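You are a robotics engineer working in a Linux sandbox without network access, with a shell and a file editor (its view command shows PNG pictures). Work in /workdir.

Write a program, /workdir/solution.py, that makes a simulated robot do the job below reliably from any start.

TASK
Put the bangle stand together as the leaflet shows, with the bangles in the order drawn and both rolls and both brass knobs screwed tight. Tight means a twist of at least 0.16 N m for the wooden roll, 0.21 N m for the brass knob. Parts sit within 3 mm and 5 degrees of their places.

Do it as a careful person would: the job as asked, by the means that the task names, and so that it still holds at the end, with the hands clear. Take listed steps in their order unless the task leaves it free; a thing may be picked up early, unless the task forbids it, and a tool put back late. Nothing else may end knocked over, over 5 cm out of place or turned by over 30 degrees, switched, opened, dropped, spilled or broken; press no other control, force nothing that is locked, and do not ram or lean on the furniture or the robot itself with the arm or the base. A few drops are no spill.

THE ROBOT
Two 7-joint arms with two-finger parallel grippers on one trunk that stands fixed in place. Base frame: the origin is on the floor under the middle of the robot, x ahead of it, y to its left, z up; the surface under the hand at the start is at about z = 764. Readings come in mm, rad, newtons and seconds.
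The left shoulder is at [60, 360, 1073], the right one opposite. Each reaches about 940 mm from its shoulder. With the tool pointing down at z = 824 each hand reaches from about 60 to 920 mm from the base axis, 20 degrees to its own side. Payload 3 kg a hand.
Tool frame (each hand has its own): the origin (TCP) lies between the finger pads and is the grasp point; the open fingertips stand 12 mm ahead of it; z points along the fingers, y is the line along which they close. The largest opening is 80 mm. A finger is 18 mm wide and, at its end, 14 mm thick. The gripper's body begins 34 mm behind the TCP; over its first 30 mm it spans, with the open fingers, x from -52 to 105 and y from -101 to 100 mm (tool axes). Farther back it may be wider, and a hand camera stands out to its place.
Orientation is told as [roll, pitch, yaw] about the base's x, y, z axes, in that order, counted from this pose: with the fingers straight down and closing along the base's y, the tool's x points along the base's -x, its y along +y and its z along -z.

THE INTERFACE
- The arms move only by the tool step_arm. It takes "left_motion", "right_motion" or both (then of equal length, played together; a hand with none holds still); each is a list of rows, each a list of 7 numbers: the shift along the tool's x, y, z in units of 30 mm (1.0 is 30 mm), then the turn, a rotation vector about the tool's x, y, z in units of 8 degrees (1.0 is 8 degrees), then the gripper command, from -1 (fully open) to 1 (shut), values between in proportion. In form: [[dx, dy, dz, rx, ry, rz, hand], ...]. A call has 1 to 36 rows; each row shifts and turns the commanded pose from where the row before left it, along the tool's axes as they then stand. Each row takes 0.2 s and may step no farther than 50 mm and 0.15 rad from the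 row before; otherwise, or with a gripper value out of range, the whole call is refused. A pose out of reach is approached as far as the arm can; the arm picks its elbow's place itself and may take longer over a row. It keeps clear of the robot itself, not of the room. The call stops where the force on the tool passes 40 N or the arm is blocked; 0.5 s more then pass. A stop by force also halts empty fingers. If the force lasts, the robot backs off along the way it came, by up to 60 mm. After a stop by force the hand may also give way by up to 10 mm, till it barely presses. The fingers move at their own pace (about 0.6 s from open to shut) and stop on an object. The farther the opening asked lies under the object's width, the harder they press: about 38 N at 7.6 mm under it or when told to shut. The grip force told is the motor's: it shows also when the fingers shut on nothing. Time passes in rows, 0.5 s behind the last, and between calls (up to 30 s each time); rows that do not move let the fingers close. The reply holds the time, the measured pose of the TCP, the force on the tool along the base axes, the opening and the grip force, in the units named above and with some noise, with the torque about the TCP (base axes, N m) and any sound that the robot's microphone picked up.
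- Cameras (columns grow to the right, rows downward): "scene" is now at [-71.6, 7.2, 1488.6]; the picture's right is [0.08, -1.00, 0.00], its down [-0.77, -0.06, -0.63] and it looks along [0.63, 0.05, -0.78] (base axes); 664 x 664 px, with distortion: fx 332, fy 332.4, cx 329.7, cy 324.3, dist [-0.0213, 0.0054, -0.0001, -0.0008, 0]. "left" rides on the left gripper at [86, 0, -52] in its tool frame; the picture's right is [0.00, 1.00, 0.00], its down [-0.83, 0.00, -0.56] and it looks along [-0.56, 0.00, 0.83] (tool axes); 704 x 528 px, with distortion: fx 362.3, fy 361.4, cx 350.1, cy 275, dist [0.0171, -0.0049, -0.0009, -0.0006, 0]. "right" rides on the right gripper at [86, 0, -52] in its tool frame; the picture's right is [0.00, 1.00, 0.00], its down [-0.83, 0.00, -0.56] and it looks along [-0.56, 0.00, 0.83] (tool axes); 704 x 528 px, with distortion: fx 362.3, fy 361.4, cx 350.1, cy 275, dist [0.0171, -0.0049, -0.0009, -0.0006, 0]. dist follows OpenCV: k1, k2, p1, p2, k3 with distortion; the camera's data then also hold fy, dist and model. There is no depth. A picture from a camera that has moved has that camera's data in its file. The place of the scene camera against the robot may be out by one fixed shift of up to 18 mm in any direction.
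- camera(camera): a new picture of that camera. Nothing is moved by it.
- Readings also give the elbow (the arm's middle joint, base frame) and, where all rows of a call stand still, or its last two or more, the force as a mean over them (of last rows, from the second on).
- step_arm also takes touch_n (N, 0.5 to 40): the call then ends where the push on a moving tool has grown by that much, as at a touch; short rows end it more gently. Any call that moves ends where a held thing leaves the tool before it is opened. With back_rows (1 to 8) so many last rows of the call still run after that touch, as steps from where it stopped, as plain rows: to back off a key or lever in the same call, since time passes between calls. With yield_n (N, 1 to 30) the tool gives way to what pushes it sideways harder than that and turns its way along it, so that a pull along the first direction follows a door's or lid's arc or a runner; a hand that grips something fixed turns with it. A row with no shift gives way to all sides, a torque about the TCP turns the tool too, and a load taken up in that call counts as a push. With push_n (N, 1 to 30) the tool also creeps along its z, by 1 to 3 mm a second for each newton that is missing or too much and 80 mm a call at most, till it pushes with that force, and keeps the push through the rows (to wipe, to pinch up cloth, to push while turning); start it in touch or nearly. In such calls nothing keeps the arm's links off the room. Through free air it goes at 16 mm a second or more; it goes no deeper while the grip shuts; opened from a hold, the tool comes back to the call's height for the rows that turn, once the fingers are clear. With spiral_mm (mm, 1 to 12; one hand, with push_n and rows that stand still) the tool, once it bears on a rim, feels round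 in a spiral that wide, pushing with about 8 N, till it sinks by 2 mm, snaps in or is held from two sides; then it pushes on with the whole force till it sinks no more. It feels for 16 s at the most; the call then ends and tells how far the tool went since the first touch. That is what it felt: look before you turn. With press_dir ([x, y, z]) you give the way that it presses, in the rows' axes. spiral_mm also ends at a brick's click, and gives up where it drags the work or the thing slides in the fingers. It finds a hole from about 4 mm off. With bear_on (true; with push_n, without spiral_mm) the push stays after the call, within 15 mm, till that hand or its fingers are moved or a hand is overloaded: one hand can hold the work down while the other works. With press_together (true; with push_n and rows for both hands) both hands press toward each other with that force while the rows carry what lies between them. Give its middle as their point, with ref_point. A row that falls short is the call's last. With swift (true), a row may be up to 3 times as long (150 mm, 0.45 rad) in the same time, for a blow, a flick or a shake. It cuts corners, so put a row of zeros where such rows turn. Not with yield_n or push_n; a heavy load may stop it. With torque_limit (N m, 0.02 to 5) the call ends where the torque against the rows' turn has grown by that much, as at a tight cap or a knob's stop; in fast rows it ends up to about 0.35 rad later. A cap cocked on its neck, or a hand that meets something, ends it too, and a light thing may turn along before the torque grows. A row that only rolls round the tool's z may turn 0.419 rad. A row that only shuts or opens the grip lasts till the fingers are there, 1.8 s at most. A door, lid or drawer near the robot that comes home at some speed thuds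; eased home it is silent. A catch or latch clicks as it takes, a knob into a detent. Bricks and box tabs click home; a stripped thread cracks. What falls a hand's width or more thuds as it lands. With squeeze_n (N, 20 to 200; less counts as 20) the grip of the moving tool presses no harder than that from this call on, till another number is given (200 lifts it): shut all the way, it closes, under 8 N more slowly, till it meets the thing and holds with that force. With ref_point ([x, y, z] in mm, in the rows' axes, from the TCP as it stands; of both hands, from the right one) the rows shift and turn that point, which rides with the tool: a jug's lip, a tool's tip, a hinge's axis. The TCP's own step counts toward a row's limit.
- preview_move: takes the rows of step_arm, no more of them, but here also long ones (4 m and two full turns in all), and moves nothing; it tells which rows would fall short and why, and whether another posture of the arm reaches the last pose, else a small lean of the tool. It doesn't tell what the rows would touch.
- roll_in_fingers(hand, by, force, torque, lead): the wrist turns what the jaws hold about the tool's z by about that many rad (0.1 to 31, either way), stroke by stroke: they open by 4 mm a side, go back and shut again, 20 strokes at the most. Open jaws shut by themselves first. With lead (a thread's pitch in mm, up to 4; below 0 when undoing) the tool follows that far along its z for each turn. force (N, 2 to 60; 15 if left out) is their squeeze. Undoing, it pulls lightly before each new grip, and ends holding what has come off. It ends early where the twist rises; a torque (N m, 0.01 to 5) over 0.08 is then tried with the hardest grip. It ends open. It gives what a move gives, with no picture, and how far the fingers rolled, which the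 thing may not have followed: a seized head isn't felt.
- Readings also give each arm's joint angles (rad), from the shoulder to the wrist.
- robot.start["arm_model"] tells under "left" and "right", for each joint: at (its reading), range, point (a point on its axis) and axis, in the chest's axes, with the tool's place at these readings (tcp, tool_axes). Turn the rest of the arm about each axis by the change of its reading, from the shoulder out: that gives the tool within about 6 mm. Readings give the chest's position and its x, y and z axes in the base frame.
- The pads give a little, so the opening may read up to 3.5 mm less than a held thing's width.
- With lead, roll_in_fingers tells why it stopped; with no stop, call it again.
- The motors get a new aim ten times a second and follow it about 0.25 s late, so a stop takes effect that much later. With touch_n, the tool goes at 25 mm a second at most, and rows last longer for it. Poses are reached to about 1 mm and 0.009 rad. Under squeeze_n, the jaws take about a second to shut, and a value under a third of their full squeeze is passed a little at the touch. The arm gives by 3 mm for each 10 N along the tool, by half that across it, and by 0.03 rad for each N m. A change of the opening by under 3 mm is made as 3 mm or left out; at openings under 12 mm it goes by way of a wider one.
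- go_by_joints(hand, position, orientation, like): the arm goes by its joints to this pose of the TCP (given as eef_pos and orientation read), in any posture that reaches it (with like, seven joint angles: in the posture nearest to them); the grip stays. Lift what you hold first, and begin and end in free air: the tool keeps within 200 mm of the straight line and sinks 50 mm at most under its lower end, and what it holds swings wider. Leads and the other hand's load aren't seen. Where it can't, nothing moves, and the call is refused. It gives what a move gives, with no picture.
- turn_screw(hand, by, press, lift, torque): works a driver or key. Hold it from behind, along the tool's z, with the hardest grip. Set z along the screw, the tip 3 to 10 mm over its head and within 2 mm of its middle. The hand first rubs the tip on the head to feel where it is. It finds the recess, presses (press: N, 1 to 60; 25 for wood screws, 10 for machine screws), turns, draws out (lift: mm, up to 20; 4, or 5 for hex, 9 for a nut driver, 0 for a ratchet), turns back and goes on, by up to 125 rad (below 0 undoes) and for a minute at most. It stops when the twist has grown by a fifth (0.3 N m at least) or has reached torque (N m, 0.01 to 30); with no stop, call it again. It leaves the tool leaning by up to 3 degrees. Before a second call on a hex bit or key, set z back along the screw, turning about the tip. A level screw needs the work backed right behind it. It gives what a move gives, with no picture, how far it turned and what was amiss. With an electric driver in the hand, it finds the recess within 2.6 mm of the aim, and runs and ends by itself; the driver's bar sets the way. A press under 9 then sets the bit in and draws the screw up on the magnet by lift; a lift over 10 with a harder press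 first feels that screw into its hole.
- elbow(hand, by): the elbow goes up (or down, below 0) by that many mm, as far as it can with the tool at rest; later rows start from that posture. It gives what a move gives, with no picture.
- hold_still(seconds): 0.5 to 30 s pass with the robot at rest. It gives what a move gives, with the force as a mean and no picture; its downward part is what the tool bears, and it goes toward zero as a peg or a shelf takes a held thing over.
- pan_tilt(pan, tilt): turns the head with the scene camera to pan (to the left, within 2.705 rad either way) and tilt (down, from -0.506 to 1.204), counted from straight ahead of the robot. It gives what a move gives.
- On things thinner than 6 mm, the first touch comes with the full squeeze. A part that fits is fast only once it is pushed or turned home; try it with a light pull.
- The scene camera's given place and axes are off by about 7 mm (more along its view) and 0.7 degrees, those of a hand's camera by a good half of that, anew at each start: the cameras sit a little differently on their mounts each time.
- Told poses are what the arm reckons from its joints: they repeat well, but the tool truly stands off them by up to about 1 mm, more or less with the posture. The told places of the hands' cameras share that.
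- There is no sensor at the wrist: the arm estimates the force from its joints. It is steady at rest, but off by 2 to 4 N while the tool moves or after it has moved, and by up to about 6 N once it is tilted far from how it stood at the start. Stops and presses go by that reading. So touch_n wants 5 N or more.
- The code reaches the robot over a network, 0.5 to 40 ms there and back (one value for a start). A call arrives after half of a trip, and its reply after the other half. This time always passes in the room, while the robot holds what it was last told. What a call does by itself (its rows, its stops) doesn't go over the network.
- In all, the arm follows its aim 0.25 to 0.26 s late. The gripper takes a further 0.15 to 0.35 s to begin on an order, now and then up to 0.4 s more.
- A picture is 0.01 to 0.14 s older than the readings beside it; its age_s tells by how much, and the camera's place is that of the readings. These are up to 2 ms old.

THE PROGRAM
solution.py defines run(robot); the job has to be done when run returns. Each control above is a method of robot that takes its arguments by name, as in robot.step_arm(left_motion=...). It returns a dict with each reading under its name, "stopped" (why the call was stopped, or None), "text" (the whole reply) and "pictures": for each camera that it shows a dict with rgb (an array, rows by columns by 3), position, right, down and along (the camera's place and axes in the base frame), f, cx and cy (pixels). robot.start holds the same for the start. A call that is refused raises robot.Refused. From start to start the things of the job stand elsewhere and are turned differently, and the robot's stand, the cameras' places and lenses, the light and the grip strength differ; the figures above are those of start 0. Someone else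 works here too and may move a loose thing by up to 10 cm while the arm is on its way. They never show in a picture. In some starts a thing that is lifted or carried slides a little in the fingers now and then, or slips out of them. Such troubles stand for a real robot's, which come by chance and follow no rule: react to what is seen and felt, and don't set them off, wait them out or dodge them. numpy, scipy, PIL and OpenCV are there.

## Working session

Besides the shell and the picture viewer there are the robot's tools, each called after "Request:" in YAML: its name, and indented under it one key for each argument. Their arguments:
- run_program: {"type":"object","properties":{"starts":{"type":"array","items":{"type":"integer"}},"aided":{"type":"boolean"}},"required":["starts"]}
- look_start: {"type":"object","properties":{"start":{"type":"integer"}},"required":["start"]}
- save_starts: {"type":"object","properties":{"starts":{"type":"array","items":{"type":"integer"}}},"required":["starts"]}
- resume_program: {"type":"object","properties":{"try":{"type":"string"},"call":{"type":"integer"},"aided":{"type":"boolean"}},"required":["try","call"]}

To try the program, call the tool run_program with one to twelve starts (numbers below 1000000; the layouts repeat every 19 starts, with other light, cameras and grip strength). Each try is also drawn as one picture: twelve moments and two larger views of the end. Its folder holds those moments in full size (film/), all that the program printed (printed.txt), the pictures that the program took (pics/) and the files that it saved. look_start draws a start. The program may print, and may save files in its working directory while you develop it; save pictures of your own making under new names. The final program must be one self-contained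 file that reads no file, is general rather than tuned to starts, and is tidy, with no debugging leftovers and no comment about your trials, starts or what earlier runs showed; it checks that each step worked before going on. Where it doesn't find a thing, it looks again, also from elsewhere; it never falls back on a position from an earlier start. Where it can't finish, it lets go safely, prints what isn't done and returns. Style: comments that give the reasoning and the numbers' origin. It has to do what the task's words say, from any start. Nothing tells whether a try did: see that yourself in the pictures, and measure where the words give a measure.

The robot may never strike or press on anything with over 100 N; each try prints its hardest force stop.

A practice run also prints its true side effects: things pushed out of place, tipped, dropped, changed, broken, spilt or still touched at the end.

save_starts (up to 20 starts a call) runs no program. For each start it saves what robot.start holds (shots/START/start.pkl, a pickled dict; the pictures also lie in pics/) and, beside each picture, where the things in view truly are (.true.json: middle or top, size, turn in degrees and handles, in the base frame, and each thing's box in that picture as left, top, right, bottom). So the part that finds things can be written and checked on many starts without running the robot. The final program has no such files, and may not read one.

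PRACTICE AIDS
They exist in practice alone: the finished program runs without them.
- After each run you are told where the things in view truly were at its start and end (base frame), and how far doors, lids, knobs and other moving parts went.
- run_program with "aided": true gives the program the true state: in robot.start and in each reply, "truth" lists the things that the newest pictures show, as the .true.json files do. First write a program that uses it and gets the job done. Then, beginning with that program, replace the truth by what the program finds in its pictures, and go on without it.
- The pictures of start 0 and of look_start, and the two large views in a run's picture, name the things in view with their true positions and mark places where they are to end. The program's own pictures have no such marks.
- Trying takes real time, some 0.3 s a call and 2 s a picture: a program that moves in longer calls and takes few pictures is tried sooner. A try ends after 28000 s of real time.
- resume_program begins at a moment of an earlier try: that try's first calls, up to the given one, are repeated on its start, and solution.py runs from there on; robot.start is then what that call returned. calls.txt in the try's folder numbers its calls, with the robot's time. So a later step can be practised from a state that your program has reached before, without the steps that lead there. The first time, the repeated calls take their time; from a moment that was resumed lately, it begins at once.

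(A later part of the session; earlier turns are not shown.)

```bash
cd /workdir/dev; cat d_see.py
```

```text
# ---------------------------------------------------------------- what is on the table

def yaws(start, stop, step, stance=np.eye(4)):
    return [pose(turn=angle * DEG * Z) @ stance for angle in np.arange(start, stop, step)]


def on_its_side(radius, middle):
    return pose(radius * Z, 90 * DEG * Y) @ pose(-middle * Z)


# For each kind: the ways it can rest, and how many places the search proposes.
STANCES = {
    'board': (yaws(-12, 12, 1), 10),
    'leaflet': (yaws(-20, 21, 2), 40),
    'base': (yaws(-90, 90, 6), 12),
    'bar': (yaws(-90, 90, 6), 30),
    'bangle': ([np.eye(4)], 16),
    'knob': ([np.eye(4)] + yaws(0, 360, 30, on_its_side(KNOB_RADIUS, KNOB_HEIGHT / 2)), 60),
    'roll': ([np.eye(4)] + yaws(0, 360, 10, on_its_side(ROLL_RADIUS, ROLL_BODY / 2)), 200),
}
KIT = {'bar': 1, 'bangle': 6, 'knob': 2, 'roll': 2}

# Hues (see View.tone) less that of the kit's board, which cancels light and colour cast, and their spreads.
HUES = {
    'base': ((0.02, -0.28), (0.35, 0.2)), 'bar': ((0.06, -0.26), (0.4, 0.22)),
    'roll': ((-0.08, -0.04), (0.15, 0.2)), 'knob': ((0.06, 0.92), (0.25, 0.45)),
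    'red bangle': ((1.2, -0.2), (0.7, 0.4)), 'blue bangle': ((-0.65, -1.2), (0.45, 0.55)),
    'yellow bangle': ((0.03, 1.5), (0.35, 1.0)), 'white bangle': ((-0.23, -0.33), (0.2, 0.2)),
    'green bangle': ((-1.0, 0.15), (0.6, 0.6)), 'purple bangle': ((0.4, -1.4), (0.4, 0.6)),
}
# True things show 0.4 to 0.85 of their edges, chance likenesses of the right hue a third at most.
SEEN = 0.34


class Part:
    def __init__(self, kind, frame):
        self.kind, self.name, self.frame, self.shape = kind, kind, frame, SHAPES[kind]

    @property
    def middle(self):
        body = self.shape.solids[0]
        return apply(self.frame, (body.min(0) + body.max(0)) / 2)

    @property
    def cloud(self):
        return apply(self.frame, self.shape.skin)

    @property
    def occluder(self):
        return self.shape, self.frame, 1.0

    def covers(self, points, margin=0):
        """Which points lie over or under the box round the thing."""
        local = apply(inverse(self.frame), points)
        return (np.abs(local - self.shape.middle) < (self.shape.high - self.shape.low) / 2 + margin)[..., :2].all(-1)

    def overlaps(self, others):
        return any(np.linalg.norm(self.cloud[:, :2] - other.middle[:2], axis=1).min() < 6
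                   or np.linalg.norm(self.middle[:2] - other.middle[:2]) < 20 for other in others)


class Room:
    """What is known of the table: the board, the leaflet, the stand so far, loose parts and clutter."""

    def __init__(self):
        self.board = self.leaflet = self.base = None
        # The last part on the stand is pending as long as it is not yet checked or tight.
        self.built, self.loose, self.pending = [], [], None
        self.clutter = np.zeros((0, 3))
        self.board_hue = {}

    def things(self, without=None):
        return [part for part in (self.leaflet, self.base, *self.built, *self.loose) if part and part is not without]

    def ground(self, points, margin=0):
        """The height of the table, the board or the base under each point."""
        heights = np.full(np.shape(points)[:-1], float(TABLE_Z))
        for part, thickness in ((self.board, BOARD_HEIGHT), (self.base, BASE_HEIGHT)):
            if part:
                heights += thickness * part.covers(points, margin)
        return heights

    def move_stand(self, frame):
        change = frame @ inverse(self.base.frame)
        for part in (self.base, *self.built):
            part.frame = change @ part.frame

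    def fit_stand(self, guess, views, shift, others=()):
        """Fits the base, level on the board, together with its finished rolls. Gives the pose and the score."""
        rolls = [part for part in self.built if part.kind == 'roll' and part is not self.pending]
        # The base looks the same after half a turn; it has not been turned that far.
        turn = wrapped(2 * heading(guess[:3, 0]) - 2 * heading(self.base.frame[:3, 0])) / 2 + heading(self.base.frame[:3, 0])
        guess = pose([*guess[:2, 3], TABLE_Z + BOARD_HEIGHT], turn * Z)
        change = guess @ inverse(self.base.frame)
        others = [*others, *[(part.shape, change @ part.frame, 1) for part in self.built if part not in rolls]]
        frame, score = fit(stand_shape(len(rolls)), guess, views, (shift, shift, 0.7, 0.15, 0.15, shift), others=others)
        if len(rolls) == 2 and score > SEEN:
            # The rolls are what further parts go on, so they have the last word.
            finer, share = fit(stand_shape(2, False), frame, views, (1, 1, 0.5, 0.1, 0.1, 0.5), others=others)
            frame = finer if share > SEEN else frame
        return frame, score

    def occluders(self, part):
        return [other.occluder for other in self.things(part)
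                if other is self.leaflet or np.linalg.norm(other.middle - part.middle) < 170]

    def name_by_hue(self, part, views):
        """Names the part after the hue that it shows most, and gives that hue's share."""
        core = apply(part.frame, part.shape.core)
        leaflet = [self.leaflet.occluder] if self.leaflet else []
        pixels = [view.project(core[view.open_to(core, [(view.fingers, view.tool, 2), *leaflet])]) for view in views]
        hues = [sample(view.tone, shown[None])[0, :, 1:] - self.board_hue[view.hand]
                for view, shown in zip(views, pixels) if len(shown)]
        if not hues:
            return 0
        shares = {name: (np.linalg.norm((np.vstack(hues) - hue) / spread, axis=1) < 1).mean()
                  for name, (hue, spread) in HUES.items() if name.endswith(part.kind)}
        # Every bangle is white where it gleams, so any colour outweighs white.
        part.name = max(shares, key=lambda name: shares[name] * (0.25 if 'white' in name else 1))
        return shares[part.name] * (2 if part.kind == 'bangle' else 1)

    def rested(self, part):
        """The part's pose when it lies level on what is under its middle."""
        axis, middle = part.frame[:3, 2], part.middle
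        level = np.sign(axis[2]) * Z if abs(axis[2]) > 0.7 else unit(axis * [1, 1, 0])
        frame = pose(middle, np.arccos(min(axis @ level, 1)) * unit(np.cross(axis, level))) @ shifted(part.frame, -middle)
        return raised(frame, self.ground(middle) - apply(frame, part.shape.corners)[:, 2].min())

    def refine(self, part, views, shift, turn):
        """Fits a loose part as lying level or, if that is clearly better, as propped on something."""
        others = self.occluders(part)
        frame, score = fit(part.shape, self.rested(part), views, (shift, shift, 0.7, 0.3, 0.3, turn), others=others)
        if part.kind == 'knob':
            # A knob that has fallen may lie on its dome.
            over = frame @ pose(KNOB_HEIGHT * Z, np.pi * Y)
            over, better = fit(part.shape, over, views, (shift, shift, 0.7, 0.3, 0.3, turn), others=others)
            if better > score + 0.12 * np.sign(frame[2, 2].round()):
                part.frame, frame, score = over, over, better
        if score > 0.25:
            doubt = 0.04 if np.ptp(self.ground(apply(frame, part.shape.skin))) else 0.15
            for guess in (raised(frame, 3), part.frame):
                tilted, better = fit(part.shape, guess, views, (shift, shift, 4, 7, 7, turn), others=others)
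                if better > score + doubt:
                    frame, score = tilted, better - doubt
        part.frame = frame
        return score

    def search(self, kind, views, low, high):
        """The things of one kind between two corners of the table, the best seen first."""
        stances, count = STANCES[kind]
        plain, found = kind in ('board', 'leaflet'), []
        leaflet = [self.leaflet.occluder] if self.leaflet and not plain else []
        for guess in likely_poses(SHAPES[kind], stances, views, low, high, count):
            part = Part(kind, raised(guess, TABLE_Z if plain else self.ground(guess[:3, 3])))
            if plain:
                part.frame, score = fit(part.shape, part.frame, views, (7, 7, 0.7, 0.3, 0.3, 1.5))
            elif part.overlaps(self.loose) or self.name_by_hue(part, views) < 0.2:
                continue
            else:
                score = self.refine(part, views, 4, 6) * (self.name_by_hue(part, views) > 0.35)
            # A few straight edges at the border of a picture or of the leaflet prove little.
            shown = np.any([view.open_to(part.cloud[::10], leaflet) for view in views], 0).mean()
            unusual = kind == 'knob' and lean(part.frame) > 1
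            found.append((score * min(1, shown / (0.4 if plain else 0.9)) - 0.12 * unusual, part))
        best = []
        for score, part in sorted(found, key=lambda each: -each[0]):
            part.score = score
            alike = [other for other in best + self.built if other.name == part.name]
            if score > SEEN and not (alike and kind == 'bangle') and not part.overlaps(alike + best + self.loose):
                best.append(part)
        return best

    def take_in(self, views):
        """Finds everything anew in views that cover the table. Tells whether board and base are there."""
        self.loose = []
        if self.board:
            frame, score = fit(self.board.shape, self.board.frame, views, (3, 3, 0.7, 0.1, 0.1, 0.5))
            self.board = Part('board', frame) if score > SEEN else None
        self.board = self.board or next(iter(self.search('board', views, (380, -350), (950, 350))), None)
        if not self.board:
            return False
        for view in views:
            # The views disagree by a millimetre or two; the board's edges bring them together.
            seen, score = fit(self.board.shape, self.board.frame, [view], (2, 2, 1, 0.15, 0.15, 0.2))
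            if score > SEEN:
                view.camera = self.board.frame @ inverse(seen) @ view.camera
        for hand in {view.hand for view in views} - set(self.board_hue):
            tones = [sample(view.tone, pixels[None])[0, view.inside(pixels)] for view in views
                     for pixels in [view.project(self.board.cloud[::50])] if view.hand == hand]
            self.board_hue[hand] = np.median(np.vstack(tones), 0)[1:]
        centre = self.board.middle[:2]
        low, high = np.maximum(centre - (380, 520), MAP_CORNER), centre + (350, 520)
        self.leaflet, *_ = self.search('leaflet', views, centre + (120, -300), centre + (400, 300)) + [self.leaflet]

        self.base = self.base or Part('base', self.board.frame)
        stances, count = STANCES['base']
        guesses = likely_poses(self.base.shape, stances, views, centre - BOARD_HALF, centre + BOARD_HALF, count)
        fits = [self.fit_stand(guess, views, 4) for guess in [self.base.frame, *guesses]]
        frame, score = max(((frame, score * (self.name_by_hue(Part('base', frame), views) > 0.3)) for frame, score in fits),
                           key=lambda result: result[1])
        if score < SEEN:
            return False
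        self.move_stand(frame)
        for kind, count in KIT.items():
            count -= sum(part.kind == kind for part in self.built)
            if count:
                self.loose += self.search(kind, views, low, high)[:count]
        self.find_clutter(views)
        return True

    def find_clutter(self, views):
        """Marks the cells of the map where no view shows bare cloth and no known thing is in the way."""
        cells = MAP_POINTS[::3, ::3]
        on_board = self.board.covers(cells, 15)
        rim = self.board.covers(cells, 90) & ~on_board
        bare, seen = on_board.copy(), np.zeros_like(on_board)
        for view in views:
            tone, shown = [layer[::3, ::3] for layer in view.from_above(view.tone)]
            hidden = np.zeros(view.rgb.shape[:2], np.float32)
            for part in self.things():
                cv2.fillConvexPoly(hidden, cv2.convexHull(np.int32(view.project(part.cloud))), 1)
            shown &= view.from_above(hidden)[0][::3, ::3] < 0.01
            if (shown & rim).sum() > 100:
                # Shadows darken the cloth by up to a half but hardly change its hue.
                off = tone - np.median(tone[shown & rim], 0)
                tolerance = 0.17 + 0.15 * np.minimum(off[..., 0], 0)
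                bare |= shown & (off[..., 0] > -0.7) & (np.linalg.norm(off[..., 1:], axis=2) < tolerance)
                seen |= shown
        # Thin lines and spots under 50 mm are the cloth's pattern.
        marked = cv2.morphologyEx(np.uint8(seen & ~bare), cv2.MORPH_OPEN, np.ones((3, 3)))
        _, labels, boxes, _ = cv2.connectedComponentsWithStats(cv2.morphologyEx(marked, cv2.MORPH_CLOSE, np.ones((3, 3))))
        marked = (labels > 0) & (boxes[labels, 2:4].max(2) * 3 * CELL > 50)
        # Tools and cloths stand about 60 mm high; farther out stand boxes and racks.
        far = ~self.board.covers(cells, np.array([320, 170, 0]))
        self.clutter = np.vstack([cells[marked] + height * Z for height in (10, 27, 44, 60)]
                                 + [cells[marked & far][::4] + height * Z for height in range(90, 260, 30)])

    def obstacles(self, without=None):
        return np.float32(np.vstack([self.clutter] + [part.cloud for part in self.things(without)]))
```

```bash
cd /workdir/dev; cat e_arm.py f_plan.py
```

```text
# ---------------------------------------------------------------- the arms

DOWN = pose(turn=np.diag([-1, 1, -1]))


def pointing_down(position, yaw=0, pitch=0):
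    """A pose of the tool. At yaw 0 its camera is on the robot's side; pitch raises the camera."""
    return pose(position, yaw * Z) @ pose(turn=pitch * Y) @ DOWN


def ramp(value, start, end):
    """A cost that is 0 up to the start and 1 at the end."""
    return max(0, (value - start) / (end - start)) ** 2


def mismatch(a, b):
    """The distance and the angle between two poses."""
    step = inverse(a) @ b
    return np.linalg.norm(step[:3, 3]), np.linalg.norm(rotation_vector(step))


def opening_for(width):
    return min(80, width + 11)


class Trouble(Exception):
    """A step did not work as it should."""


class Arm:
    def __init__(self, robot, name):
        self.robot, self.name = robot, name
        self.side = 1 if name == 'left' else -1
        self.shoulder = np.array([60, 360 * self.side, 1073])
        self.rest = pointing_down((330, 480 * self.side, 1080))
        self.read(robot.start)
        # Rows count from the commanded pose, which is not told; the aim keeps track of it.
        self.aim, self.opening = self.tool, 80
        self.mount = None
        # The part in the fingers, its pose in the tool's frame, and the grip that took it.
        self.held = self.hold = self.taken = None

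    def read(self, reply):
        turn = Rotation.from_euler('xyz', reply[f'{self.name}_orientation']).as_matrix()
        self.tool = pose(reply[f'{self.name}_eef_pos'], turn) @ DOWN
        self.gap = reply[f'{self.name}_finger_gap']
        self.squeeze = reply[f'{self.name}_gripper_force']
        self.torque = reply[f'{self.name}_torque'][2]

    def split(self, tool):
        """A pose's swing from straight down, its yaw, and the wrist's roll from the middle of its range."""
        swing = np.arccos(np.clip(-tool[2, 2], -1, 1)) * unit(np.cross(-Z, tool[:3, 2]))
        yaw = heading(pose(turn=-swing)[:3, :3] @ tool[:3, 1]) - np.pi / 2
        outward = unit((tool[:3, 3] - self.shoulder) * [1, 1, 0])
        # The last joint turns 2.86 rad either way from 45 degrees; a swing to the side uses some of that.
        middle = heading(outward) - self.side * 45 * DEG - 1.2 * swing @ outward
        return swing, middle + wrapped(yaw - middle), wrapped(yaw - middle)

    def upright(self, position, roll):
        """The pose straight down with the wrist rolled that far from the middle of its range."""
        return pointing_down(position, roll - self.split(pointing_down(position))[2])

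    def strain(self, tool):
        """How awkward a pose is: 0 is easy, about 1 is near a limit. The lengths are the arm model's."""
        upper, fore, offset, hand = 327, 393, 88, 207
        z = tool[:3, 2]
        reach = tool[:3, 3] - hand * z - self.shoulder
        wrist = reach - offset * unit(reach - (reach @ z) * z)
        length = np.linalg.norm(wrist)
        if not 220 < length < 713:
            return np.inf
        # With the elbow up the forearm slopes down; the wrist bends back from it by 0.57 rad at most.
        slope = (np.arcsin(-wrist[2] / length) + 12 * DEG
                 + np.arccos((length ** 2 + fore ** 2 - upper ** 2) / (2 * length * fore)))
        back = slope - np.arctan2(-z[2], z @ unit(wrist * [1, 1, 0]))
        roll = abs(self.split(tool)[2])
        if back > 0.5 or roll > 2.7:
            return np.inf
        return ramp(length, 640, 713) + ramp(back, -0.25, 0.4) + ramp(roll, 1.0, 2.7)

    def path(self, start, goal, step=40, turn=0.14):
        """Poses along the straight line to the goal, turning the way that the wrist allows."""
        a, b = [np.r_[tool[:3, 3], swing, yaw] for tool in (start, goal) for swing, yaw, _ in [self.split(tool)]]
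        angle = np.hypot(np.linalg.norm((b - a)[3:6]), (b - a)[6])
        # Swing and yaw can add up to a little more than their hypotenuse, so the rows keep a reserve.
        if np.linalg.norm(a[3:6]) + np.linalg.norm(b[3:6]) > 0.1:
            angle *= 1.25
        count = int(max(np.linalg.norm((b - a)[:3]) / step, angle / turn)) + 1
        return [pose(v[:3], v[3:6]) @ pointing_down((0, 0, 0), v[6]) for v in np.linspace(a, b, count + 1)[1:]]

    def rows(self, poses):
        steps = [inverse(a) @ b for a, b in zip([self.aim, *poses], poses)]
        return {f'{self.name}_motion': [
            np.r_[step[:3, 3] / 30, rotation_vector(step) / (8 * DEG), 1 - self.opening / 40].round(6).tolist()
            for step in steps]}

    def reaches(self, corners):
        """Asks the robot whether the arm can go from where it is through these poses."""
        poses = [each for a, b in zip([self.aim, *corners], corners) for each in self.path(a, b, 500, 0.8)]
        try:
            return 'fall short' not in self.robot.preview_move(**self.rows(poses))['text']
        except self.robot.Refused:
            return False

    def play(self, poses, **options):
        """Moves through the poses, one to a row. Gives the reason if the robot stopped early."""
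        for first in range(0, len(poses), 36):
            batch = poses[first:first + 36]
            try:
                reply = self.robot.step_arm(**self.rows(batch), **options)
            except self.robot.Refused as refusal:
                raise Trouble(f'a move was refused ({refusal})')
            self.read(reply)
            self.aim = self.tool if reply['stopped'] or 'push_n' in options else batch[-1]
            if self.held and not self.holds(self.taken.width):
                lost, self.held = self.held, None
                raise Trouble(f'the {lost.name} slipped out of the fingers')
            if reply['stopped']:
                return reply['stopped']
        return None

    def go(self, goal):
        """Moves through free air."""
        for _ in range(3):
            stop = self.play(self.path(self.aim, goal, 30 if self.held else 45))
            if stop:
                raise Trouble(f'the {self.name} arm was stopped on its way ({stop})')
            distance, angle = mismatch(self.tool, goal)
            if distance < 2 and angle < 0.015:
                return
            self.aim = self.tool
        if distance > 6 or angle > 0.05:
            raise Trouble(f'the {self.name} arm fell short of a pose')

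    def settle(self, goal):
        """Goes to a near pose and adds what is still missing to the aim, as the joints stick by about 1 mm."""
        self.go(goal)
        for _ in range(3):
            distance, angle = mismatch(self.tool, goal)
            if apart(self.tool, goal) < 0.35 and distance < 1 and angle < 0.008:
                return
            self.play(self.path(self.aim, self.aim @ inverse(self.tool) @ goal))

    def lower(self, by):
        """Goes straight down, slowly, and stops at a touch. Gives the way that was left."""
        goal = raised(self.aim, -by)
        stop = self.play(self.path(self.aim, goal, 4), touch_n=8)
        return self.tool[2, 3] - goal[2, 3] if stop else 0

    def fingers(self, opening):
        self.opening = opening
        self.play([self.aim])

    def holds(self, width):
        return self.squeeze > 4 and -4.5 < self.gap - width < 3

    def grip(self, width):
        """Closes the fingers with their full force; tells whether they have a thing of that width."""
        self.fingers(width - 12)
        if not self.holds(width):
            self.play([self.aim] * 3)
        return self.holds(width)

    def release(self, width):
        self.held = None
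        self.fingers(opening_for(width))

    def rolled(self, angle, step):
        """Poses that roll the tool about its own z: clockwise, seen from behind, for an angle above 0."""
        return [self.aim @ pose(turn=each * Z) for each in np.linspace(0, angle, int(abs(angle) / step) + 2)[1:]]

    def look(self):
        """A picture from the hand's camera, taken when the arm has come to rest."""
        self.play([self.aim])
        picture = self.robot.camera(camera=self.name)['pictures'][self.name]
        if self.mount is None:
            mount, score = true_mount(View(self.name, picture, self.tool @ CAMERA_MOUNT, self.tool, self.gap))
            if score < 0.55:
                raise Trouble(f'the {self.name} camera does not make out its fingers')
            self.mount = mount
        return View(self.name, picture, self.tool @ self.mount, self.tool, self.gap)


# ---------------------------------------------------------------- planning grips and ways

# For each kind: its width between the fingers, and the heights over its underside at which the TCP
# may take it. The first is for fitting it: the fingertips stay 3 mm over the underside of flat
# parts, and the palm 5 mm over the roll's stud.
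WIDTH = {'roll': 42, 'bangle': 59, 'bar': 32, 'knob': 28}
GRIP_HEIGHTS = {'roll': (60, 48, 36), 'bangle': (15,), 'bar': (15,), 'knob': (15.5, 7)}
HOVER = 80

# The tool's pose, the part's pose in the closed hand, the opening before, the width held, and
# whether the part can be put on the stand in this grip.
Grip = collections.namedtuple('Grip', 'tool hold opening width fitting')
# The stance is that in which the part is to be set down; it is None for going on to the stand.
Plan = collections.namedtuple('Plan', 'arm part grip stance')


def box_distance(points, boxes):
    """How near the points come to any of these boxes (below 0: how deep one is inside)."""
    low, high = np.float32(boxes.min(1)), np.float32(boxes.max(1))
    points = points[((points > low.min(0) - 25) & (points < high.max(0) + 25)).all(1)]
    if not len(points):
        return 25
    outside = np.maximum(low - points[:, None], points[:, None] - high)
    return min(25, (np.linalg.norm(outside.clip(0), axis=2) + np.minimum(outside.max(2), 0)).min())


def cheapest(options, extra):
    """Gives (cost, option) in the order of cost plus extra cost, reckoning the extra only where needed."""
    waiting = []
    for number, (cost, option) in enumerate(sorted(options, key=lambda each: each[0]) + [(np.inf, None)]):
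        while waiting and waiting[0][0] <= cost:
            yield heapq.heappop(waiting)[::2]
        if cost == np.inf:
            return
        total = cost + extra(option)
        if total < np.inf:
            heapq.heappush(waiting, (total, number, option))


class Planner:
    """Finds grips and ways for one part among everything else that is in the room now."""

    def __init__(self, room, part=None):
        self.room, self.part, self.points = room, part, room.obstacles(part)

    def near(self, frame, radius):
        return self.points[np.linalg.norm(self.points[:, :2] - np.float32(frame[:2, 3]), axis=1) < radius]

    def headroom(self, tool, boxes):
        corners = apply(tool, boxes.reshape(-1, 3))
        return (corners[:, 2] - self.room.ground(corners, 3)).min()

    def crowding(self, tool, opening, frame=None):
        """The cost of the open hand coming straight down to a pose, round the part if that lies at a frame."""
        boxes, others, least = hand_boxes(opening), self.near(tool, 300), 25
        if self.headroom(tool, boxes) < 2:
            return np.inf
        for rise in (0, 12, 28, 50, HOVER):
            back = inverse(raised(tool, rise))
            least = min(least, box_distance(apply(back, others), boxes))
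            if least < 1 or frame is not None and box_distance(apply(back @ frame, self.part.shape.skin), boxes) < 0.5:
                return np.inf
        return ramp(-least, -15, -3)

    def plain_grips(self):
        """(cost, the tool's pose, the width, whether it is the fitting grip) with the part between the pads."""
        kind, frame = self.part.kind, self.part.frame
        axis = frame[:3, 2]
        lying = abs(axis[2]) < 0.7
        if kind == 'bar':
            anchors = [(y, spin) for y in (0, -30, 30, -60, 60) for spin in (90, 270)]
        else:
            # The spins are counted so that two of them close the fingers level round a lying part.
            level = heading(np.cross(Z, axis) @ frame[:3, :3]) / DEG if lying else 0
            anchors = [(0, level + spin) for spin in range(0, 360, 15)]
        for (y, spin), pitch, height in itertools.product(anchors, range(-165, 181, 15), GRIP_HEIGHTS[kind]):
            # The nearer the middle a part is taken, the less it swings in the fingers.
            off_middle = abs(y) / 100 + lying * abs(height - self.part.shape.middle[2] + 3) / 60
            yield (off_middle, frame @ pointing_down((0, y, height), spin * DEG, pitch * DEG), WIDTH[kind],
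                   (y, pitch, height) == (0, 0, GRIP_HEIGHTS[kind][0]) and not lying)
        if kind == 'roll' and lying:
            # A roll can also be taken by its two ends, the fingertips stopping 2 mm short of its stud.
            for half, pitch in itertools.product((0, np.pi), range(-60, 61, 15)):
                tool = pointing_down(self.part.middle, heading(axis) + np.pi / 2 + half, pitch * DEG)
                yield 2, tool @ pose(-(14 + STUD_RADIUS) * Z), ROLL_BODY, False

    def grips(self):
        """(cost, Grip) for all ways to take the part that keep the fingertips off the ground."""
        for cost, tool, width, fitting in self.plain_grips():
            tilt, sideways = np.arccos(np.clip(-tool[2, 2], -1, 1)), abs(tool[2, 1])
            if tilt > (62 if self.part.kind in ('roll', 'knob') else 35) * DEG or sideways > 0.35:
                continue
            opening = opening_for(width)
            lift = max(0, 2.5 - self.headroom(tool, hand_boxes(opening)[:2]))
            if lift < 5:
                cost, tool = cost + lift / 4 + 3 * sideways + tilt / 2, raised(tool, lift)
                hold = inverse(tool) @ self.part.frame
                yield cost, Grip(tool, hold, opening, width, fitting)
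                # A hand that stands aside with its fingers wide open draws the part out of a tight place.
                for aside in (opening - 80, 80 - opening) if opening < 60 else ():
                    yield cost + 1.5, Grip(tool @ pose(aside / 2 * Y), hold, 80, width, fitting)

    def picks(self, arms, extra):
        """(cost, (arm, grip)) for the grips that fit, cheapest first; extra(arm, grip) adds to the cost."""
        options = []
        for (cost, grip), arm in itertools.product(self.grips(), arms):
            total, hover = cost + extra(arm, grip), raised(grip.tool, HOVER)
            if total < np.inf:
                distance, angle = mismatch(arm.tool, hover)
                way = min(distance, 100) / 400 + angle / 12
                options.append((total + way + max(arm.strain(grip.tool), arm.strain(hover)), (arm, grip)))
        return cheapest(options, lambda option: self.crowding(option[1].tool, option[1].opening, self.part.frame))

    def spots(self, arms, seat, stance):
        """(cost, frame) for setting the part down in a stance so that it can be taken on to its seat."""
        board, shape = self.room.board, self.part.shape
        tree = cKDTree(self.points[:, :2])
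        # The board is known to be bare and level, and so is the strip of table just before it.
        places = apply(board.frame, box([*range(-135, 140, 15), -215, -235], range(-330, 331, 15), (0,)))
        places[:, 2] = self.room.ground(places)
        free = tree.query(places[:, :2])[0]
        costs = (np.exp(-(free - 45) / 15) + 0.3 * ~board.covers(places)
                 + np.linalg.norm(places - seat[:3, 3], axis=1) / 400)
        chosen = []
        for cost, place in sorted(zip(costs, places), key=lambda each: each[0]):
            if len(chosen) < 14 and all(np.linalg.norm(place - other) > 44 for _, other in chosen):
                chosen.append((cost, place))
        stance = shifted(stance, -apply(stance, shape.middle) * [1, 1, 0])
        stance = raised(stance, -apply(stance, shape.corners)[:, 2].min())
        upright = lean(stance) < 0.7
        # A lying part is taken next at 45 degrees over its top end, an upright one from above.
        height = GRIP_HEIGHTS[self.part.kind][0 if upright else 1] * Z
        opening, spots = opening_for(WIDTH[self.part.kind]), []
        for (cost, place), yaw in itertools.product(chosen, range(0, 360, 15)):
            frame = pose(place, yaw * DEG * Z) @ stance
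            cloud = apply(frame, shape.skin[::4])
            if tree.query(cloud[:, :2])[0].min() < 10 or np.ptp(self.room.ground(cloud, 4) + self.room.ground(cloud, -4)):
                continue
            at = apply(frame, height)
            if upright:
                then = min(arm.strain(arm.upright(at, 0)) + arm.strain(arm.upright(seat[:3, 3] + 40 * Z, 0)) for arm in arms)
            else:
                tool = pointing_down(at, heading(frame[:3, 2]), 45 * DEG)
                then = min(arm.strain(tool) for arm in arms) + min(self.crowding(tool, opening), 3)
            spots.append((cost + min(then, 5), frame))
        return spots

    def places(self, arm, hold, width, spots):
        """(cost, the tool's pose) for setting the held part down at one of the spots, cheapest first."""
        # A round part is the same at any spin, so it is laid down with the side up that the hand is on.
        back = inverse(hold @ pose(turn=heading(hold[2, :3]) * Z * (self.part.kind != 'bar')))
        tools = [(cost, frame @ back) for cost, frame in spots]
        options = [(cost + max(arm.strain(tool), arm.strain(raised(tool, HOVER))), tool)
                   for cost, tool in tools if tool[2, 2] < -0.4]
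        return cheapest(options, lambda tool: self.crowding(tool, opening_for(width)))

    def way(self, arm, start, goal, hold=None):
        """The corners of the lowest way from start to goal that passes 15 mm clear of everything."""
        boxes = hand_boxes(arm.opening if hold is None else arm.taken.width)
        bodies = [(np.eye(4), boxes)]
        if hold is not None:
            bodies.append((hold, box(*zip(self.part.shape.low, self.part.shape.high))[None]))

        def clear(tool):
            return all(box_distance(apply(inverse(tool @ offset), self.near(tool, 330)), corners) > 15
                       and self.headroom(tool @ offset, corners) > 15 for offset, corners in bodies)

        if np.less(mismatch(start, goal), (12, 0.15)).all():
            return [goal]
        for height in range(int(min(start[2, 3], goal[2, 3])), 1120, 12):
            corners = [raised(tool, max(0, height - tool[2, 3])) for tool in (start, goal)]
            if all(clear(tool) for tool in arm.path(*corners, 20, 0.2)[:-1]):
                break
        return [corner for corner, tool in zip(corners, (start, goal)) if corner[2, 3] > tool[2, 3] + 1] + [goal]
```

```bash
cd /workdir/dev; cat g_job.py
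```

```text
# ---------------------------------------------------------------- the job

Step = collections.namedtuple('Step', 'name where seat')


def steps_of_leaflet():
    """The leaflet's steps, with each part's seat in the base's frame."""
    sides = {'left': STUD_Y, 'right': -STUD_Y}
    bangles = [('red', 'blue'), ('yellow', 'white'), ('green', 'purple')]
    layers = [(('roll', 'roll'), BASE_HEIGHT)] + [
        ([f'{colour} bangle' for colour in pair], BASE_HEIGHT + layer * BANGLE_HEIGHT) for layer, pair in enumerate(bangles)]
    steps = [Step(name, side, pose((0, sides[side], z))) for names, z in layers for name, side in zip(names, sides)]
    return (steps + [Step('bar', 'top', pose((BASE_HEIGHT + ROLL_BODY) * Z))]
            + [Step('knob', side, pose((0, y, BASE_HEIGHT + ROLL_BODY + BAR_HEIGHT))) for side, y in sides.items()])


UPRIGHT, LYING = np.eye(4), on_its_side(0, 0)
# The twists that the task asks for (N m), and what is added for the error of the arm's torque reading.
TIGHT, TWIST_DOUBT = {'roll': 0.16, 'knob': 0.21}, 0.1
# A stroke runs between these rolls of the wrist, which keep 0.65 rad from the last joint's ends.
STROKE = 2.2
# A part drops onto its stud until the threads meet, four turns of 1.25 mm before it is home.
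THREAD_ANGLE = {'roll': 8 * np.pi, 'knob': 8 * np.pi}


class Job:
    def __init__(self, robot):
        self.robot, self.room = robot, Room()
        self.arms = [Arm(robot, 'left'), Arm(robot, 'right')]
        self.surveys = 0
        # How far the pending part has been screwed.
        self.screwed = 0

    # ------------------------------------------------------------ moving and looking

    def travel(self, arm, goal):
        self.make_room_for(arm)
        for corner in Planner(self.room, arm.held).way(arm, arm.aim, goal, arm.hold if arm.held else None):
            arm.go(corner)

    def park(self, arm):
        if mismatch(arm.tool, arm.rest)[0] > 20:
            corners = [arm.rest]
            if self.room.board:
                corners = Planner(self.room).way(arm, arm.aim, arm.rest)
            for corner in corners:
                arm.go(corner)

    def make_room_for(self, arm):
        self.park(self.arms[self.arms[0] is arm])

    def survey(self):
        """Each hand looks down on its half of the table and ahead to the back, from other places each time."""
        x, y = self.room.board.middle[:2] if self.room.board else (640, -20)
        dx, dy = [(0, 0), (-60, 50), (30, -70)][self.surveys % 3]
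        self.surveys += 1
        views = []
        for arm in self.arms:
            self.park(arm)
        for arm in self.arms:
            arm.fingers(80)
            for ahead, aside, pitch in ((x - 55, 215, 34), (min(x + 95, 700), 170, 12)):
                arm.go(pointing_down((min(ahead + dx, 710), y + arm.side * (aside + dy), 1080), 0, pitch * DEG))
                views.append(arm.look())
            arm.go(arm.rest)
        if not self.room.take_in(views):
            raise Trouble('the base is not in sight')

    def inspect(self, arm, part):
        """Looks at a loose part and its neighbours from just above."""
        view, name = arm.look(), part.name
        score = self.room.refine(part, [view], 4, 5)
        if score < (0.6 if part.kind == 'bar' else 0.45) or self.room.name_by_hue(part, [view]) < 0.25 or part.name != name:
            raise Trouble(f'the {name} is not where it was')
        for other in self.room.loose:
            if other is not part and np.linalg.norm(other.middle - part.middle) < 120:
                before = other.frame
                if not view.inside(view.project(other.cloud)).all() or self.room.refine(other, [view], 3, 3) < 0.5:
                    other.frame = before

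    def see_held(self, arm, view):
        """Finds how the part lies in the fingers, which leave it free to slide and to swing about their line."""
        for error in ((2.5, 0.4, 2.5, 0.7, 4, 0.7), (8, 0.5, 8, 1, 14, 1)):
            frame, score = fit(arm.held.shape, view.tool @ arm.hold, [view], error, view.tool)
            if score > 0.45:
                arm.hold = inverse(view.tool) @ frame
                return True
        return False

    def see_stand(self, arm, view, about=None):
        """Finds the stand anew; it may have been turned clockwise about a stud that was screwed on."""
        held = [(arm.held.shape, view.tool @ arm.hold, 1.5)] if arm.held else []
        best = None, 0
        for angle in [0] if about is None else np.arange(0, -90, -6) * DEG:
            result = self.room.fit_stand(spun(self.room.base.frame, angle, about), [view], 3.5, held)
            best = max(best, result, key=lambda each: each[1])
            if best[1] > 0.5 and angle < 0:
                break
        if best[1] < SEEN:
            raise Trouble('the stand is not where it was')
        self.room.move_stand(best[0])

    # ------------------------------------------------------------ fetching a part

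    def over_seat(self, arm, part, hold, step):
        """The spin at which the part best goes on its seat, and the cost of that for the arm."""
        seat, back = self.room.base.frame @ step.seat, inverse(hold)

        def cost(spin):
            tool = raised(seat @ pose(turn=spin * Z), self.clear_height(step)) @ back
            if part.kind in TIGHT:
                return arm.strain(arm.upright(tool[:3, 3], 0)) + abs(arm.split(tool)[2] - STROKE) / 10
            return arm.strain(tool) + abs(arm.split(tool)[2]) / 20

        return min((cost(spin), spin) for spin in np.arange(0, 360, 180 if part.kind == 'bar' else 5) * DEG)[::-1]

    @staticmethod
    def clear_height(step):
        """How far over its seat a part is 18 mm clear of the stud that it goes on."""
        return BASE_HEIGHT + (BASE_STUD if step.name == 'roll' else ROLL_LENGTH) - step.seat[2, 3] + 18

    def plan_direct(self, part, step):
        """A grip in which the part can go straight on to its seat."""
        seat = raised(self.room.base.frame @ step.seat, self.clear_height(step))
        onward = {arm: 2 * arm.strain(arm.upright(seat[:3, 3] + GRIP_HEIGHTS[part.kind][0] * Z, 0)) for arm in self.arms}
        picks = Planner(self.room, part).picks(self.arms, lambda arm, grip: onward[arm] if grip.fitting else np.inf)
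        for _, (arm, grip) in itertools.islice(picks, 8):
            spin, cost = self.over_seat(arm, part, grip.hold, step)
            self.make_room_for(arm)
            hover = raised(grip.tool, HOVER)
            if cost < np.inf and arm.reaches([hover, grip.tool, hover, seat @ pose(turn=spin * Z) @ inverse(grip.hold)]):
                return Plan(arm, part, grip, None)
        return None

    def plan_move(self, part, step, stance):
        """A grip in which the part can be set down at a free spot, upright or lying."""
        planner = Planner(self.room, part)

        def tilt_after(_, grip):
            angle = abs(np.pi - lean(grip.hold) - lean(stance))
            return angle / 2 if angle < 62 * DEG else np.inf

        spots, previews = None, 0
        for _, (arm, grip) in itertools.islice(planner.picks(self.arms, tilt_after), 25):
            spots = spots or planner.spots(self.arms, self.room.base.frame @ step.seat, stance)
            places = [place for _, place in itertools.islice(planner.places(arm, grip.hold, grip.width, spots), 2)]
            if places and previews < 10:
                self.make_room_for(arm)
                previews += 1
                there = [raised(grip.tool, HOVER), grip.tool, raised(grip.tool, HOVER)]
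                if arm.reaches(there) and any(arm.reaches(there + [raised(place, HOVER), place]) for place in places):
                    return Plan(arm, part, grip, stance)
        return None

    def plans(self, step, begun):
        """Ways to get on with a step, the shortest first (None where there is no such way)."""
        base = self.room.base.frame
        parts = sorted((part for part in self.room.loose if part.name == step.name),
                       key=lambda part: (part not in begun, part.middle @ base[:3, 1] * -np.sign(step.seat[1, 3])))
        if not parts:
            raise Trouble(f'no {step.name} is in sight')
        for part in parts:
            yield self.plan_direct(part, step)
            yield self.plan_move(part, step, UPRIGHT)
            if lean(part.frame) > 1:
                yield self.plan_move(part, step, LYING)
        # No finger fits beside the part: its neighbours have to go first.
        distances = {other: np.linalg.norm(other.middle - parts[0].middle) for other in self.room.loose}
        for other in sorted(distances, key=distances.get)[1:]:
            if distances[other] < 130 and other not in begun:
                yield self.plan_move(other, step, LYING if 1 < lean(other.frame) < 2 else UPRIGHT)

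    def fetch(self, step):
        """Gets the step's part straight into a hand that reaches its seat, by way of free spots if need be."""
        inspected, begun = None, []
        for _ in range(14):
            plan = next(filter(None, self.plans(step, begun)), None)
            if not plan:
                raise Trouble(f'no grip fits the {step.name}')
            arm, part, grip, stance = plan
            known = part is inspected and apart(arm.tool, grip.tool) < 40
            if arm.opening != grip.opening:
                arm.fingers(grip.opening)
            self.travel(arm, raised(grip.tool, HOVER))
            if not known:
                self.inspect(arm, part)
                inspected = part
                continue
            self.take(arm, part, grip)
            if stance is None:
                return arm
            self.set_down(arm, step, stance)
            inspected, begun = None, begun + [part]
        raise Trouble(f'the {step.name} does not get nearer to its seat')

    def take(self, arm, part, grip):
        left = arm.lower(HOVER)
        if 0 < left < 3:
            arm.go(raised(arm.tool, 1.5))
        if left >= 3 or not arm.grip(grip.width):
            arm.fingers(grip.opening)
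            arm.go(raised(grip.tool, HOVER))
            raise Trouble(f'the fingers did not get the {part.name}')
        self.room.loose.remove(part)
        arm.held, arm.hold, arm.taken = part, grip.hold, grip
        arm.go(raised(grip.tool, 35))

    def set_down(self, arm, step, stance):
        """Sets the held part down at a free spot or, if there is none, where it came from."""
        part, width = arm.held, arm.taken.width
        self.see_held(arm, arm.look())
        planner = Planner(self.room, part)
        spots = planner.spots(self.arms, self.room.base.frame @ step.seat, stance)
        places = (tool for _, tool in itertools.islice(planner.places(arm, arm.hold, width, spots), 12))
        tool = next((tool for tool in places if arm.reaches([raised(tool, HOVER), tool])), arm.taken.tool)
        before = arm.hold
        self.travel(arm, raised(tool, 30))
        if self.see_held(arm, arm.look()) and mismatch(before, arm.hold)[1] < 25 * DEG:
            tool = tool @ before @ inverse(arm.hold)
            arm.go(raised(tool, 30))
        if arm.lower(34) > 12:
            arm.go(raised(tool, 40))
            raise Trouble(f'something is in the way of the {part.name}')
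        part.frame = arm.tool @ arm.hold
        part.frame = self.room.rested(part)
        arm.release(width)
        self.room.loose.append(part)
        arm.go(raised(arm.tool, HOVER))

    # ------------------------------------------------------------ fitting a part

    def line_up(self, arm, step):
        """Brings the held part straight over its seat, by what one picture shows of both.

        Gives the pose that the tool would have with the part on its seat.
        """
        part, height = arm.held, self.clear_height(step)
        spin = pose(turn=self.over_seat(arm, part, arm.hold, step)[0] * Z)

        def seated():
            return self.room.base.frame @ step.seat @ spin @ inverse(arm.hold)

        self.travel(arm, raised(seated(), height))
        for _ in range(4):
            view = arm.look()
            if not self.see_held(arm, view):
                raise Trouble(f'the {part.name} cannot be made out in the fingers')
            tcp = inverse(arm.hold)[:3, 3] - GRIP_HEIGHTS[part.kind][0] * Z
            if arm.hold[2, 2] > -np.cos(10 * DEG) or np.hypot(*tcp[:2]) > (20 if part.kind == 'bar' else 6) or not -2.5 < tcp[2] < 8:
                raise Trouble(f'the {part.name} has slid in the fingers')
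            self.see_stand(arm, view)
            if np.less(mismatch(arm.tool, raised(seated(), height)), (3, 0.04)).all():
                return seated()
            self.travel(arm, raised(seated(), height))
        raise Trouble(f'the {part.name} does not come into line')

    def come_down(self, arm, step, depth):
        """Lines the held part up and lowers it until it touches, or to a depth under its stud's tip.

        Gives how far it is then over its seat, and the tool's pose for the seat.
        """
        seated, tip = self.line_up(arm, step), self.clear_height(step) - 18
        arm.settle(raised(seated, tip + 4))
        arm.lower(4 + depth)
        return arm.tool[2, 3] - seated[2, 3], seated

    def let_go_on_stand(self, arm, step, height=0):
        part = arm.held
        arm.release(arm.taken.width)
        part.frame = raised(self.room.base.frame @ step.seat, height)
        self.room.built.append(part)
        self.room.pending = part

    def put_on(self, step):
        """Fetches the step's part and leaves it on the stand."""
        arm = self.fetch(step)
        part, tip = arm.held, self.clear_height(step) - 18
        for attempt in range(4):
            if part.kind == 'bangle':
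                # The palm would meet the stud, so the bangle falls the last 2 to 4 cm, guided by the roll.
                depth = 29 + GRIP_HEIGHTS['bangle'][0]
                height, seated = self.come_down(arm, step, depth)
                if height < tip - depth + 3:
                    arm.settle(raised(seated, tip - depth))
                    return self.let_go_on_stand(arm, step)
            elif part.kind == 'bar':
                height, seated = self.come_down(arm, step, tip + 3)
                if height < 2:
                    return self.let_go_on_stand(arm, step)
            else:
                height, seated = self.come_down(arm, step, tip)
                arm.play([arm.aim] * 4, push_n=10)
                if arm.tool[2, 3] - seated[2, 3] > tip - 3.5 and attempt:
                    arm.play([arm.aim] * 4, push_n=10, spiral_mm=3)
                height = arm.tool[2, 3] - seated[2, 3]
                if height <= tip - 3.5:
                    return self.start_thread(arm, step, height)
            arm.go(raised(arm.tool, tip + 18 - height))
        raise Trouble(f'the {part.name} does not go onto its stud')

    def start_thread(self, arm, step, height):
        """Makes the first stroke in the grip that brought the part, about the part's own axis."""
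        axis, start = (arm.tool @ arm.hold)[:3, 3], arm.split(arm.tool)[2]
        part, arm.held = arm.held, None
        arm.play([spun(arm.aim, -angle, axis) for angle in np.arange(0.135, start + STROKE, 0.135)], push_n=10)
        self.screwed = start - arm.split(arm.tool)[2]
        arm.held = part
        self.let_go_on_stand(arm, step, height)

    def see_on_stand(self, arm, step):
        """Looks at the pending part. Gives its pose in its seat's frame."""
        part, view = self.room.pending, arm.look()
        about = part.frame[:3, 3] if part.kind in TIGHT else None
        self.see_stand(arm, view, about)
        seat = self.room.base.frame @ step.seat
        guess = raised(seat, np.clip(part.frame[2, 3] - seat[2, 3], 0, 6))
        error = (2, 2, 2, 2.5, 2.5, 0.5) if part.kind == 'bangle' else (1, 1, 2, 0.7, 0.7, 0.5)
        frame, score = fit(part.shape, guess, [view], error, others=self.room.occluders(part))
        if score < SEEN or self.room.name_by_hue(Part(part.kind, frame), [view]) < 0.2:
            self.room.built.remove(part)
            self.room.pending = None
            raise Trouble(f'the {part.name} is not on its seat')
        part.frame = frame
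        return inverse(seat) @ frame

    def arm_for(self, place):
        """The arm that is at a place already, or else the one that reaches it more easily."""
        return min(self.arms, key=lambda arm: arm.strain(arm.upright(place, 0)) - (apart(arm.tool, pose(place)) < 30))

    def stroke(self, arm, kind):
        """Turns the gripped part as far as the wrist goes, slowly near the thread's end, and opens the fingers.

        The hand presses the stand onto the board, where friction holds it up to about 0.55 N m.
        Beyond that the whole stand turns along, so the thread cannot be stripped.
        Gives the twist that the part took at its stop, or 0 if it has not come to that.
        """
        start, stop = arm.split(arm.tool)[2], None
        fast = min(start + STROKE, THREAD_ANGLE[kind] - 0.6 - self.screwed)
        if fast > 0.1:
            stop = arm.play(arm.rolled(fast, 0.41), push_n=15, torque_limit=0.3)
        while not stop and arm.split(arm.tool)[2] + STROKE > 0.3:
            stop = arm.play(arm.rolled(min(arm.split(arm.tool)[2] + STROKE, 1.4), 0.04), push_n=18, torque_limit=0.3)
        for _ in range(5 if stop else 0):
            arm.play(arm.rolled(0.04, 1) * 4, push_n=20)
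            if arm.torque > TIGHT[kind] + 2.5 * TWIST_DOUBT:
                break
        twist = arm.torque
        self.screwed += start - arm.split(arm.tool)[2]
        arm.release(WIDTH[kind])
        if not stop:
            return 0
        # The torque reading drifts as the arm moves, so its zero is taken in the same pose.
        arm.play([arm.aim] * 4)
        return twist - arm.torque

    def tighten(self, step):
        """Screws the pending part home, stroke by stroke, looking at it before each new grip."""
        part, twist = self.room.pending, 0
        width, grip_height = WIDTH[part.kind], GRIP_HEIGHTS[part.kind][0] + 0.5
        arm = self.arm_for(part.frame[:3, 3] + grip_height * Z)
        if apart(arm.tool, part.frame) > 8:
            arm.fingers(opening_for(width))
            self.travel(arm, arm.upright(part.frame[:3, 3] + (grip_height + 50) * Z, STROKE))
        for _ in range(16):
            tight, roll = twist >= TIGHT[part.kind] + TWIST_DOUBT, arm.split(arm.tool)[2]
            arm.go(arm.upright([*arm.tool[:2, 3], max(arm.tool[2, 3], part.frame[2, 3] + grip_height + 10)], roll))
            if not tight and roll < STROKE - 0.3:
                arm.play(arm.rolled(roll - STROKE, 0.41))
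            place = self.see_on_stand(arm, step)
            if tight:
                if place[2, 3] > 2.5:
                    raise Trouble(f'the {part.name} is stuck above its seat')
                print(f'The {step.where} {part.name} took a twist of {twist:.2f} N m.')
                return
            arm.go(arm.upright(part.frame[:3, 3] + (grip_height - min(place[2, 3], 0)) * Z, arm.split(arm.tool)[2]))
            if not arm.grip(width):
                arm.release(width)
                raise Trouble(f'the fingers did not get the {part.name} on its stud')
            twist = self.stroke(arm, part.kind)
        raise Trouble(f'the {part.name} does not get tight')

    def check(self, step):
        """Makes sure that the pending bangle or bar lies on its seat."""
        part = self.room.pending
        above = (self.room.base.frame @ step.seat)[:3, 3] + (self.clear_height(step) + 5) * Z
        arm = self.arm_for(above)
        if apart(arm.tool, pose(above)) < 25:
            arm.go(pose([*arm.tool[:2, 3], above[2]], arm.tool[:3, :3]))
        else:
            self.travel(arm, arm.upright(above, 0))
        place = self.see_on_stand(arm, step)
        if np.linalg.norm(place[:3, 3]) > 2.5 or lean(place) > 4 * DEG:
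            print(f'The {part.name} sits {np.linalg.norm(place[:3, 3]):.1f} mm off.')

    # ------------------------------------------------------------ the whole

    def do(self, step):
        if not self.room.pending:
            self.put_on(step)
        if self.room.pending.kind in TIGHT:
            self.tighten(step)
        else:
            self.check(step)
        self.room.pending.frame = self.room.base.frame @ step.seat
        self.room.pending = None

    def empty_hands(self, step):
        for arm in self.arms:
            if arm.held:
                upright = (arm.tool @ arm.hold)[2, 2] > 0.7 or arm.held.kind in ('bangle', 'bar')
                self.set_down(arm, step, UPRIGHT if upright else LYING)
            elif arm.squeeze > 4:
                arm.fingers(80)

    def run(self):
        steps, failures, fresh = steps_of_leaflet(), 0, False
        for arm in self.arms:
            arm.go(raised(arm.aim, max(0, 1080 - arm.aim[2, 3])))
        while steps and failures < 7:
            try:
                if not fresh:
                    self.empty_hands(steps[0])
                    self.survey()
                    fresh = True
                self.do(steps[0])
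                steps, failures = steps[1:], 0
            except Trouble as trouble:
                print(f'Trying again, as {trouble}.')
                failures, fresh = failures + 1, False
        for arm in self.arms:
            self.park(arm)
        if steps:
            print('Not done:', ', '.join(f'{step.where} {step.name}' for step in steps))


def run(robot):
    Job(robot).run()
```

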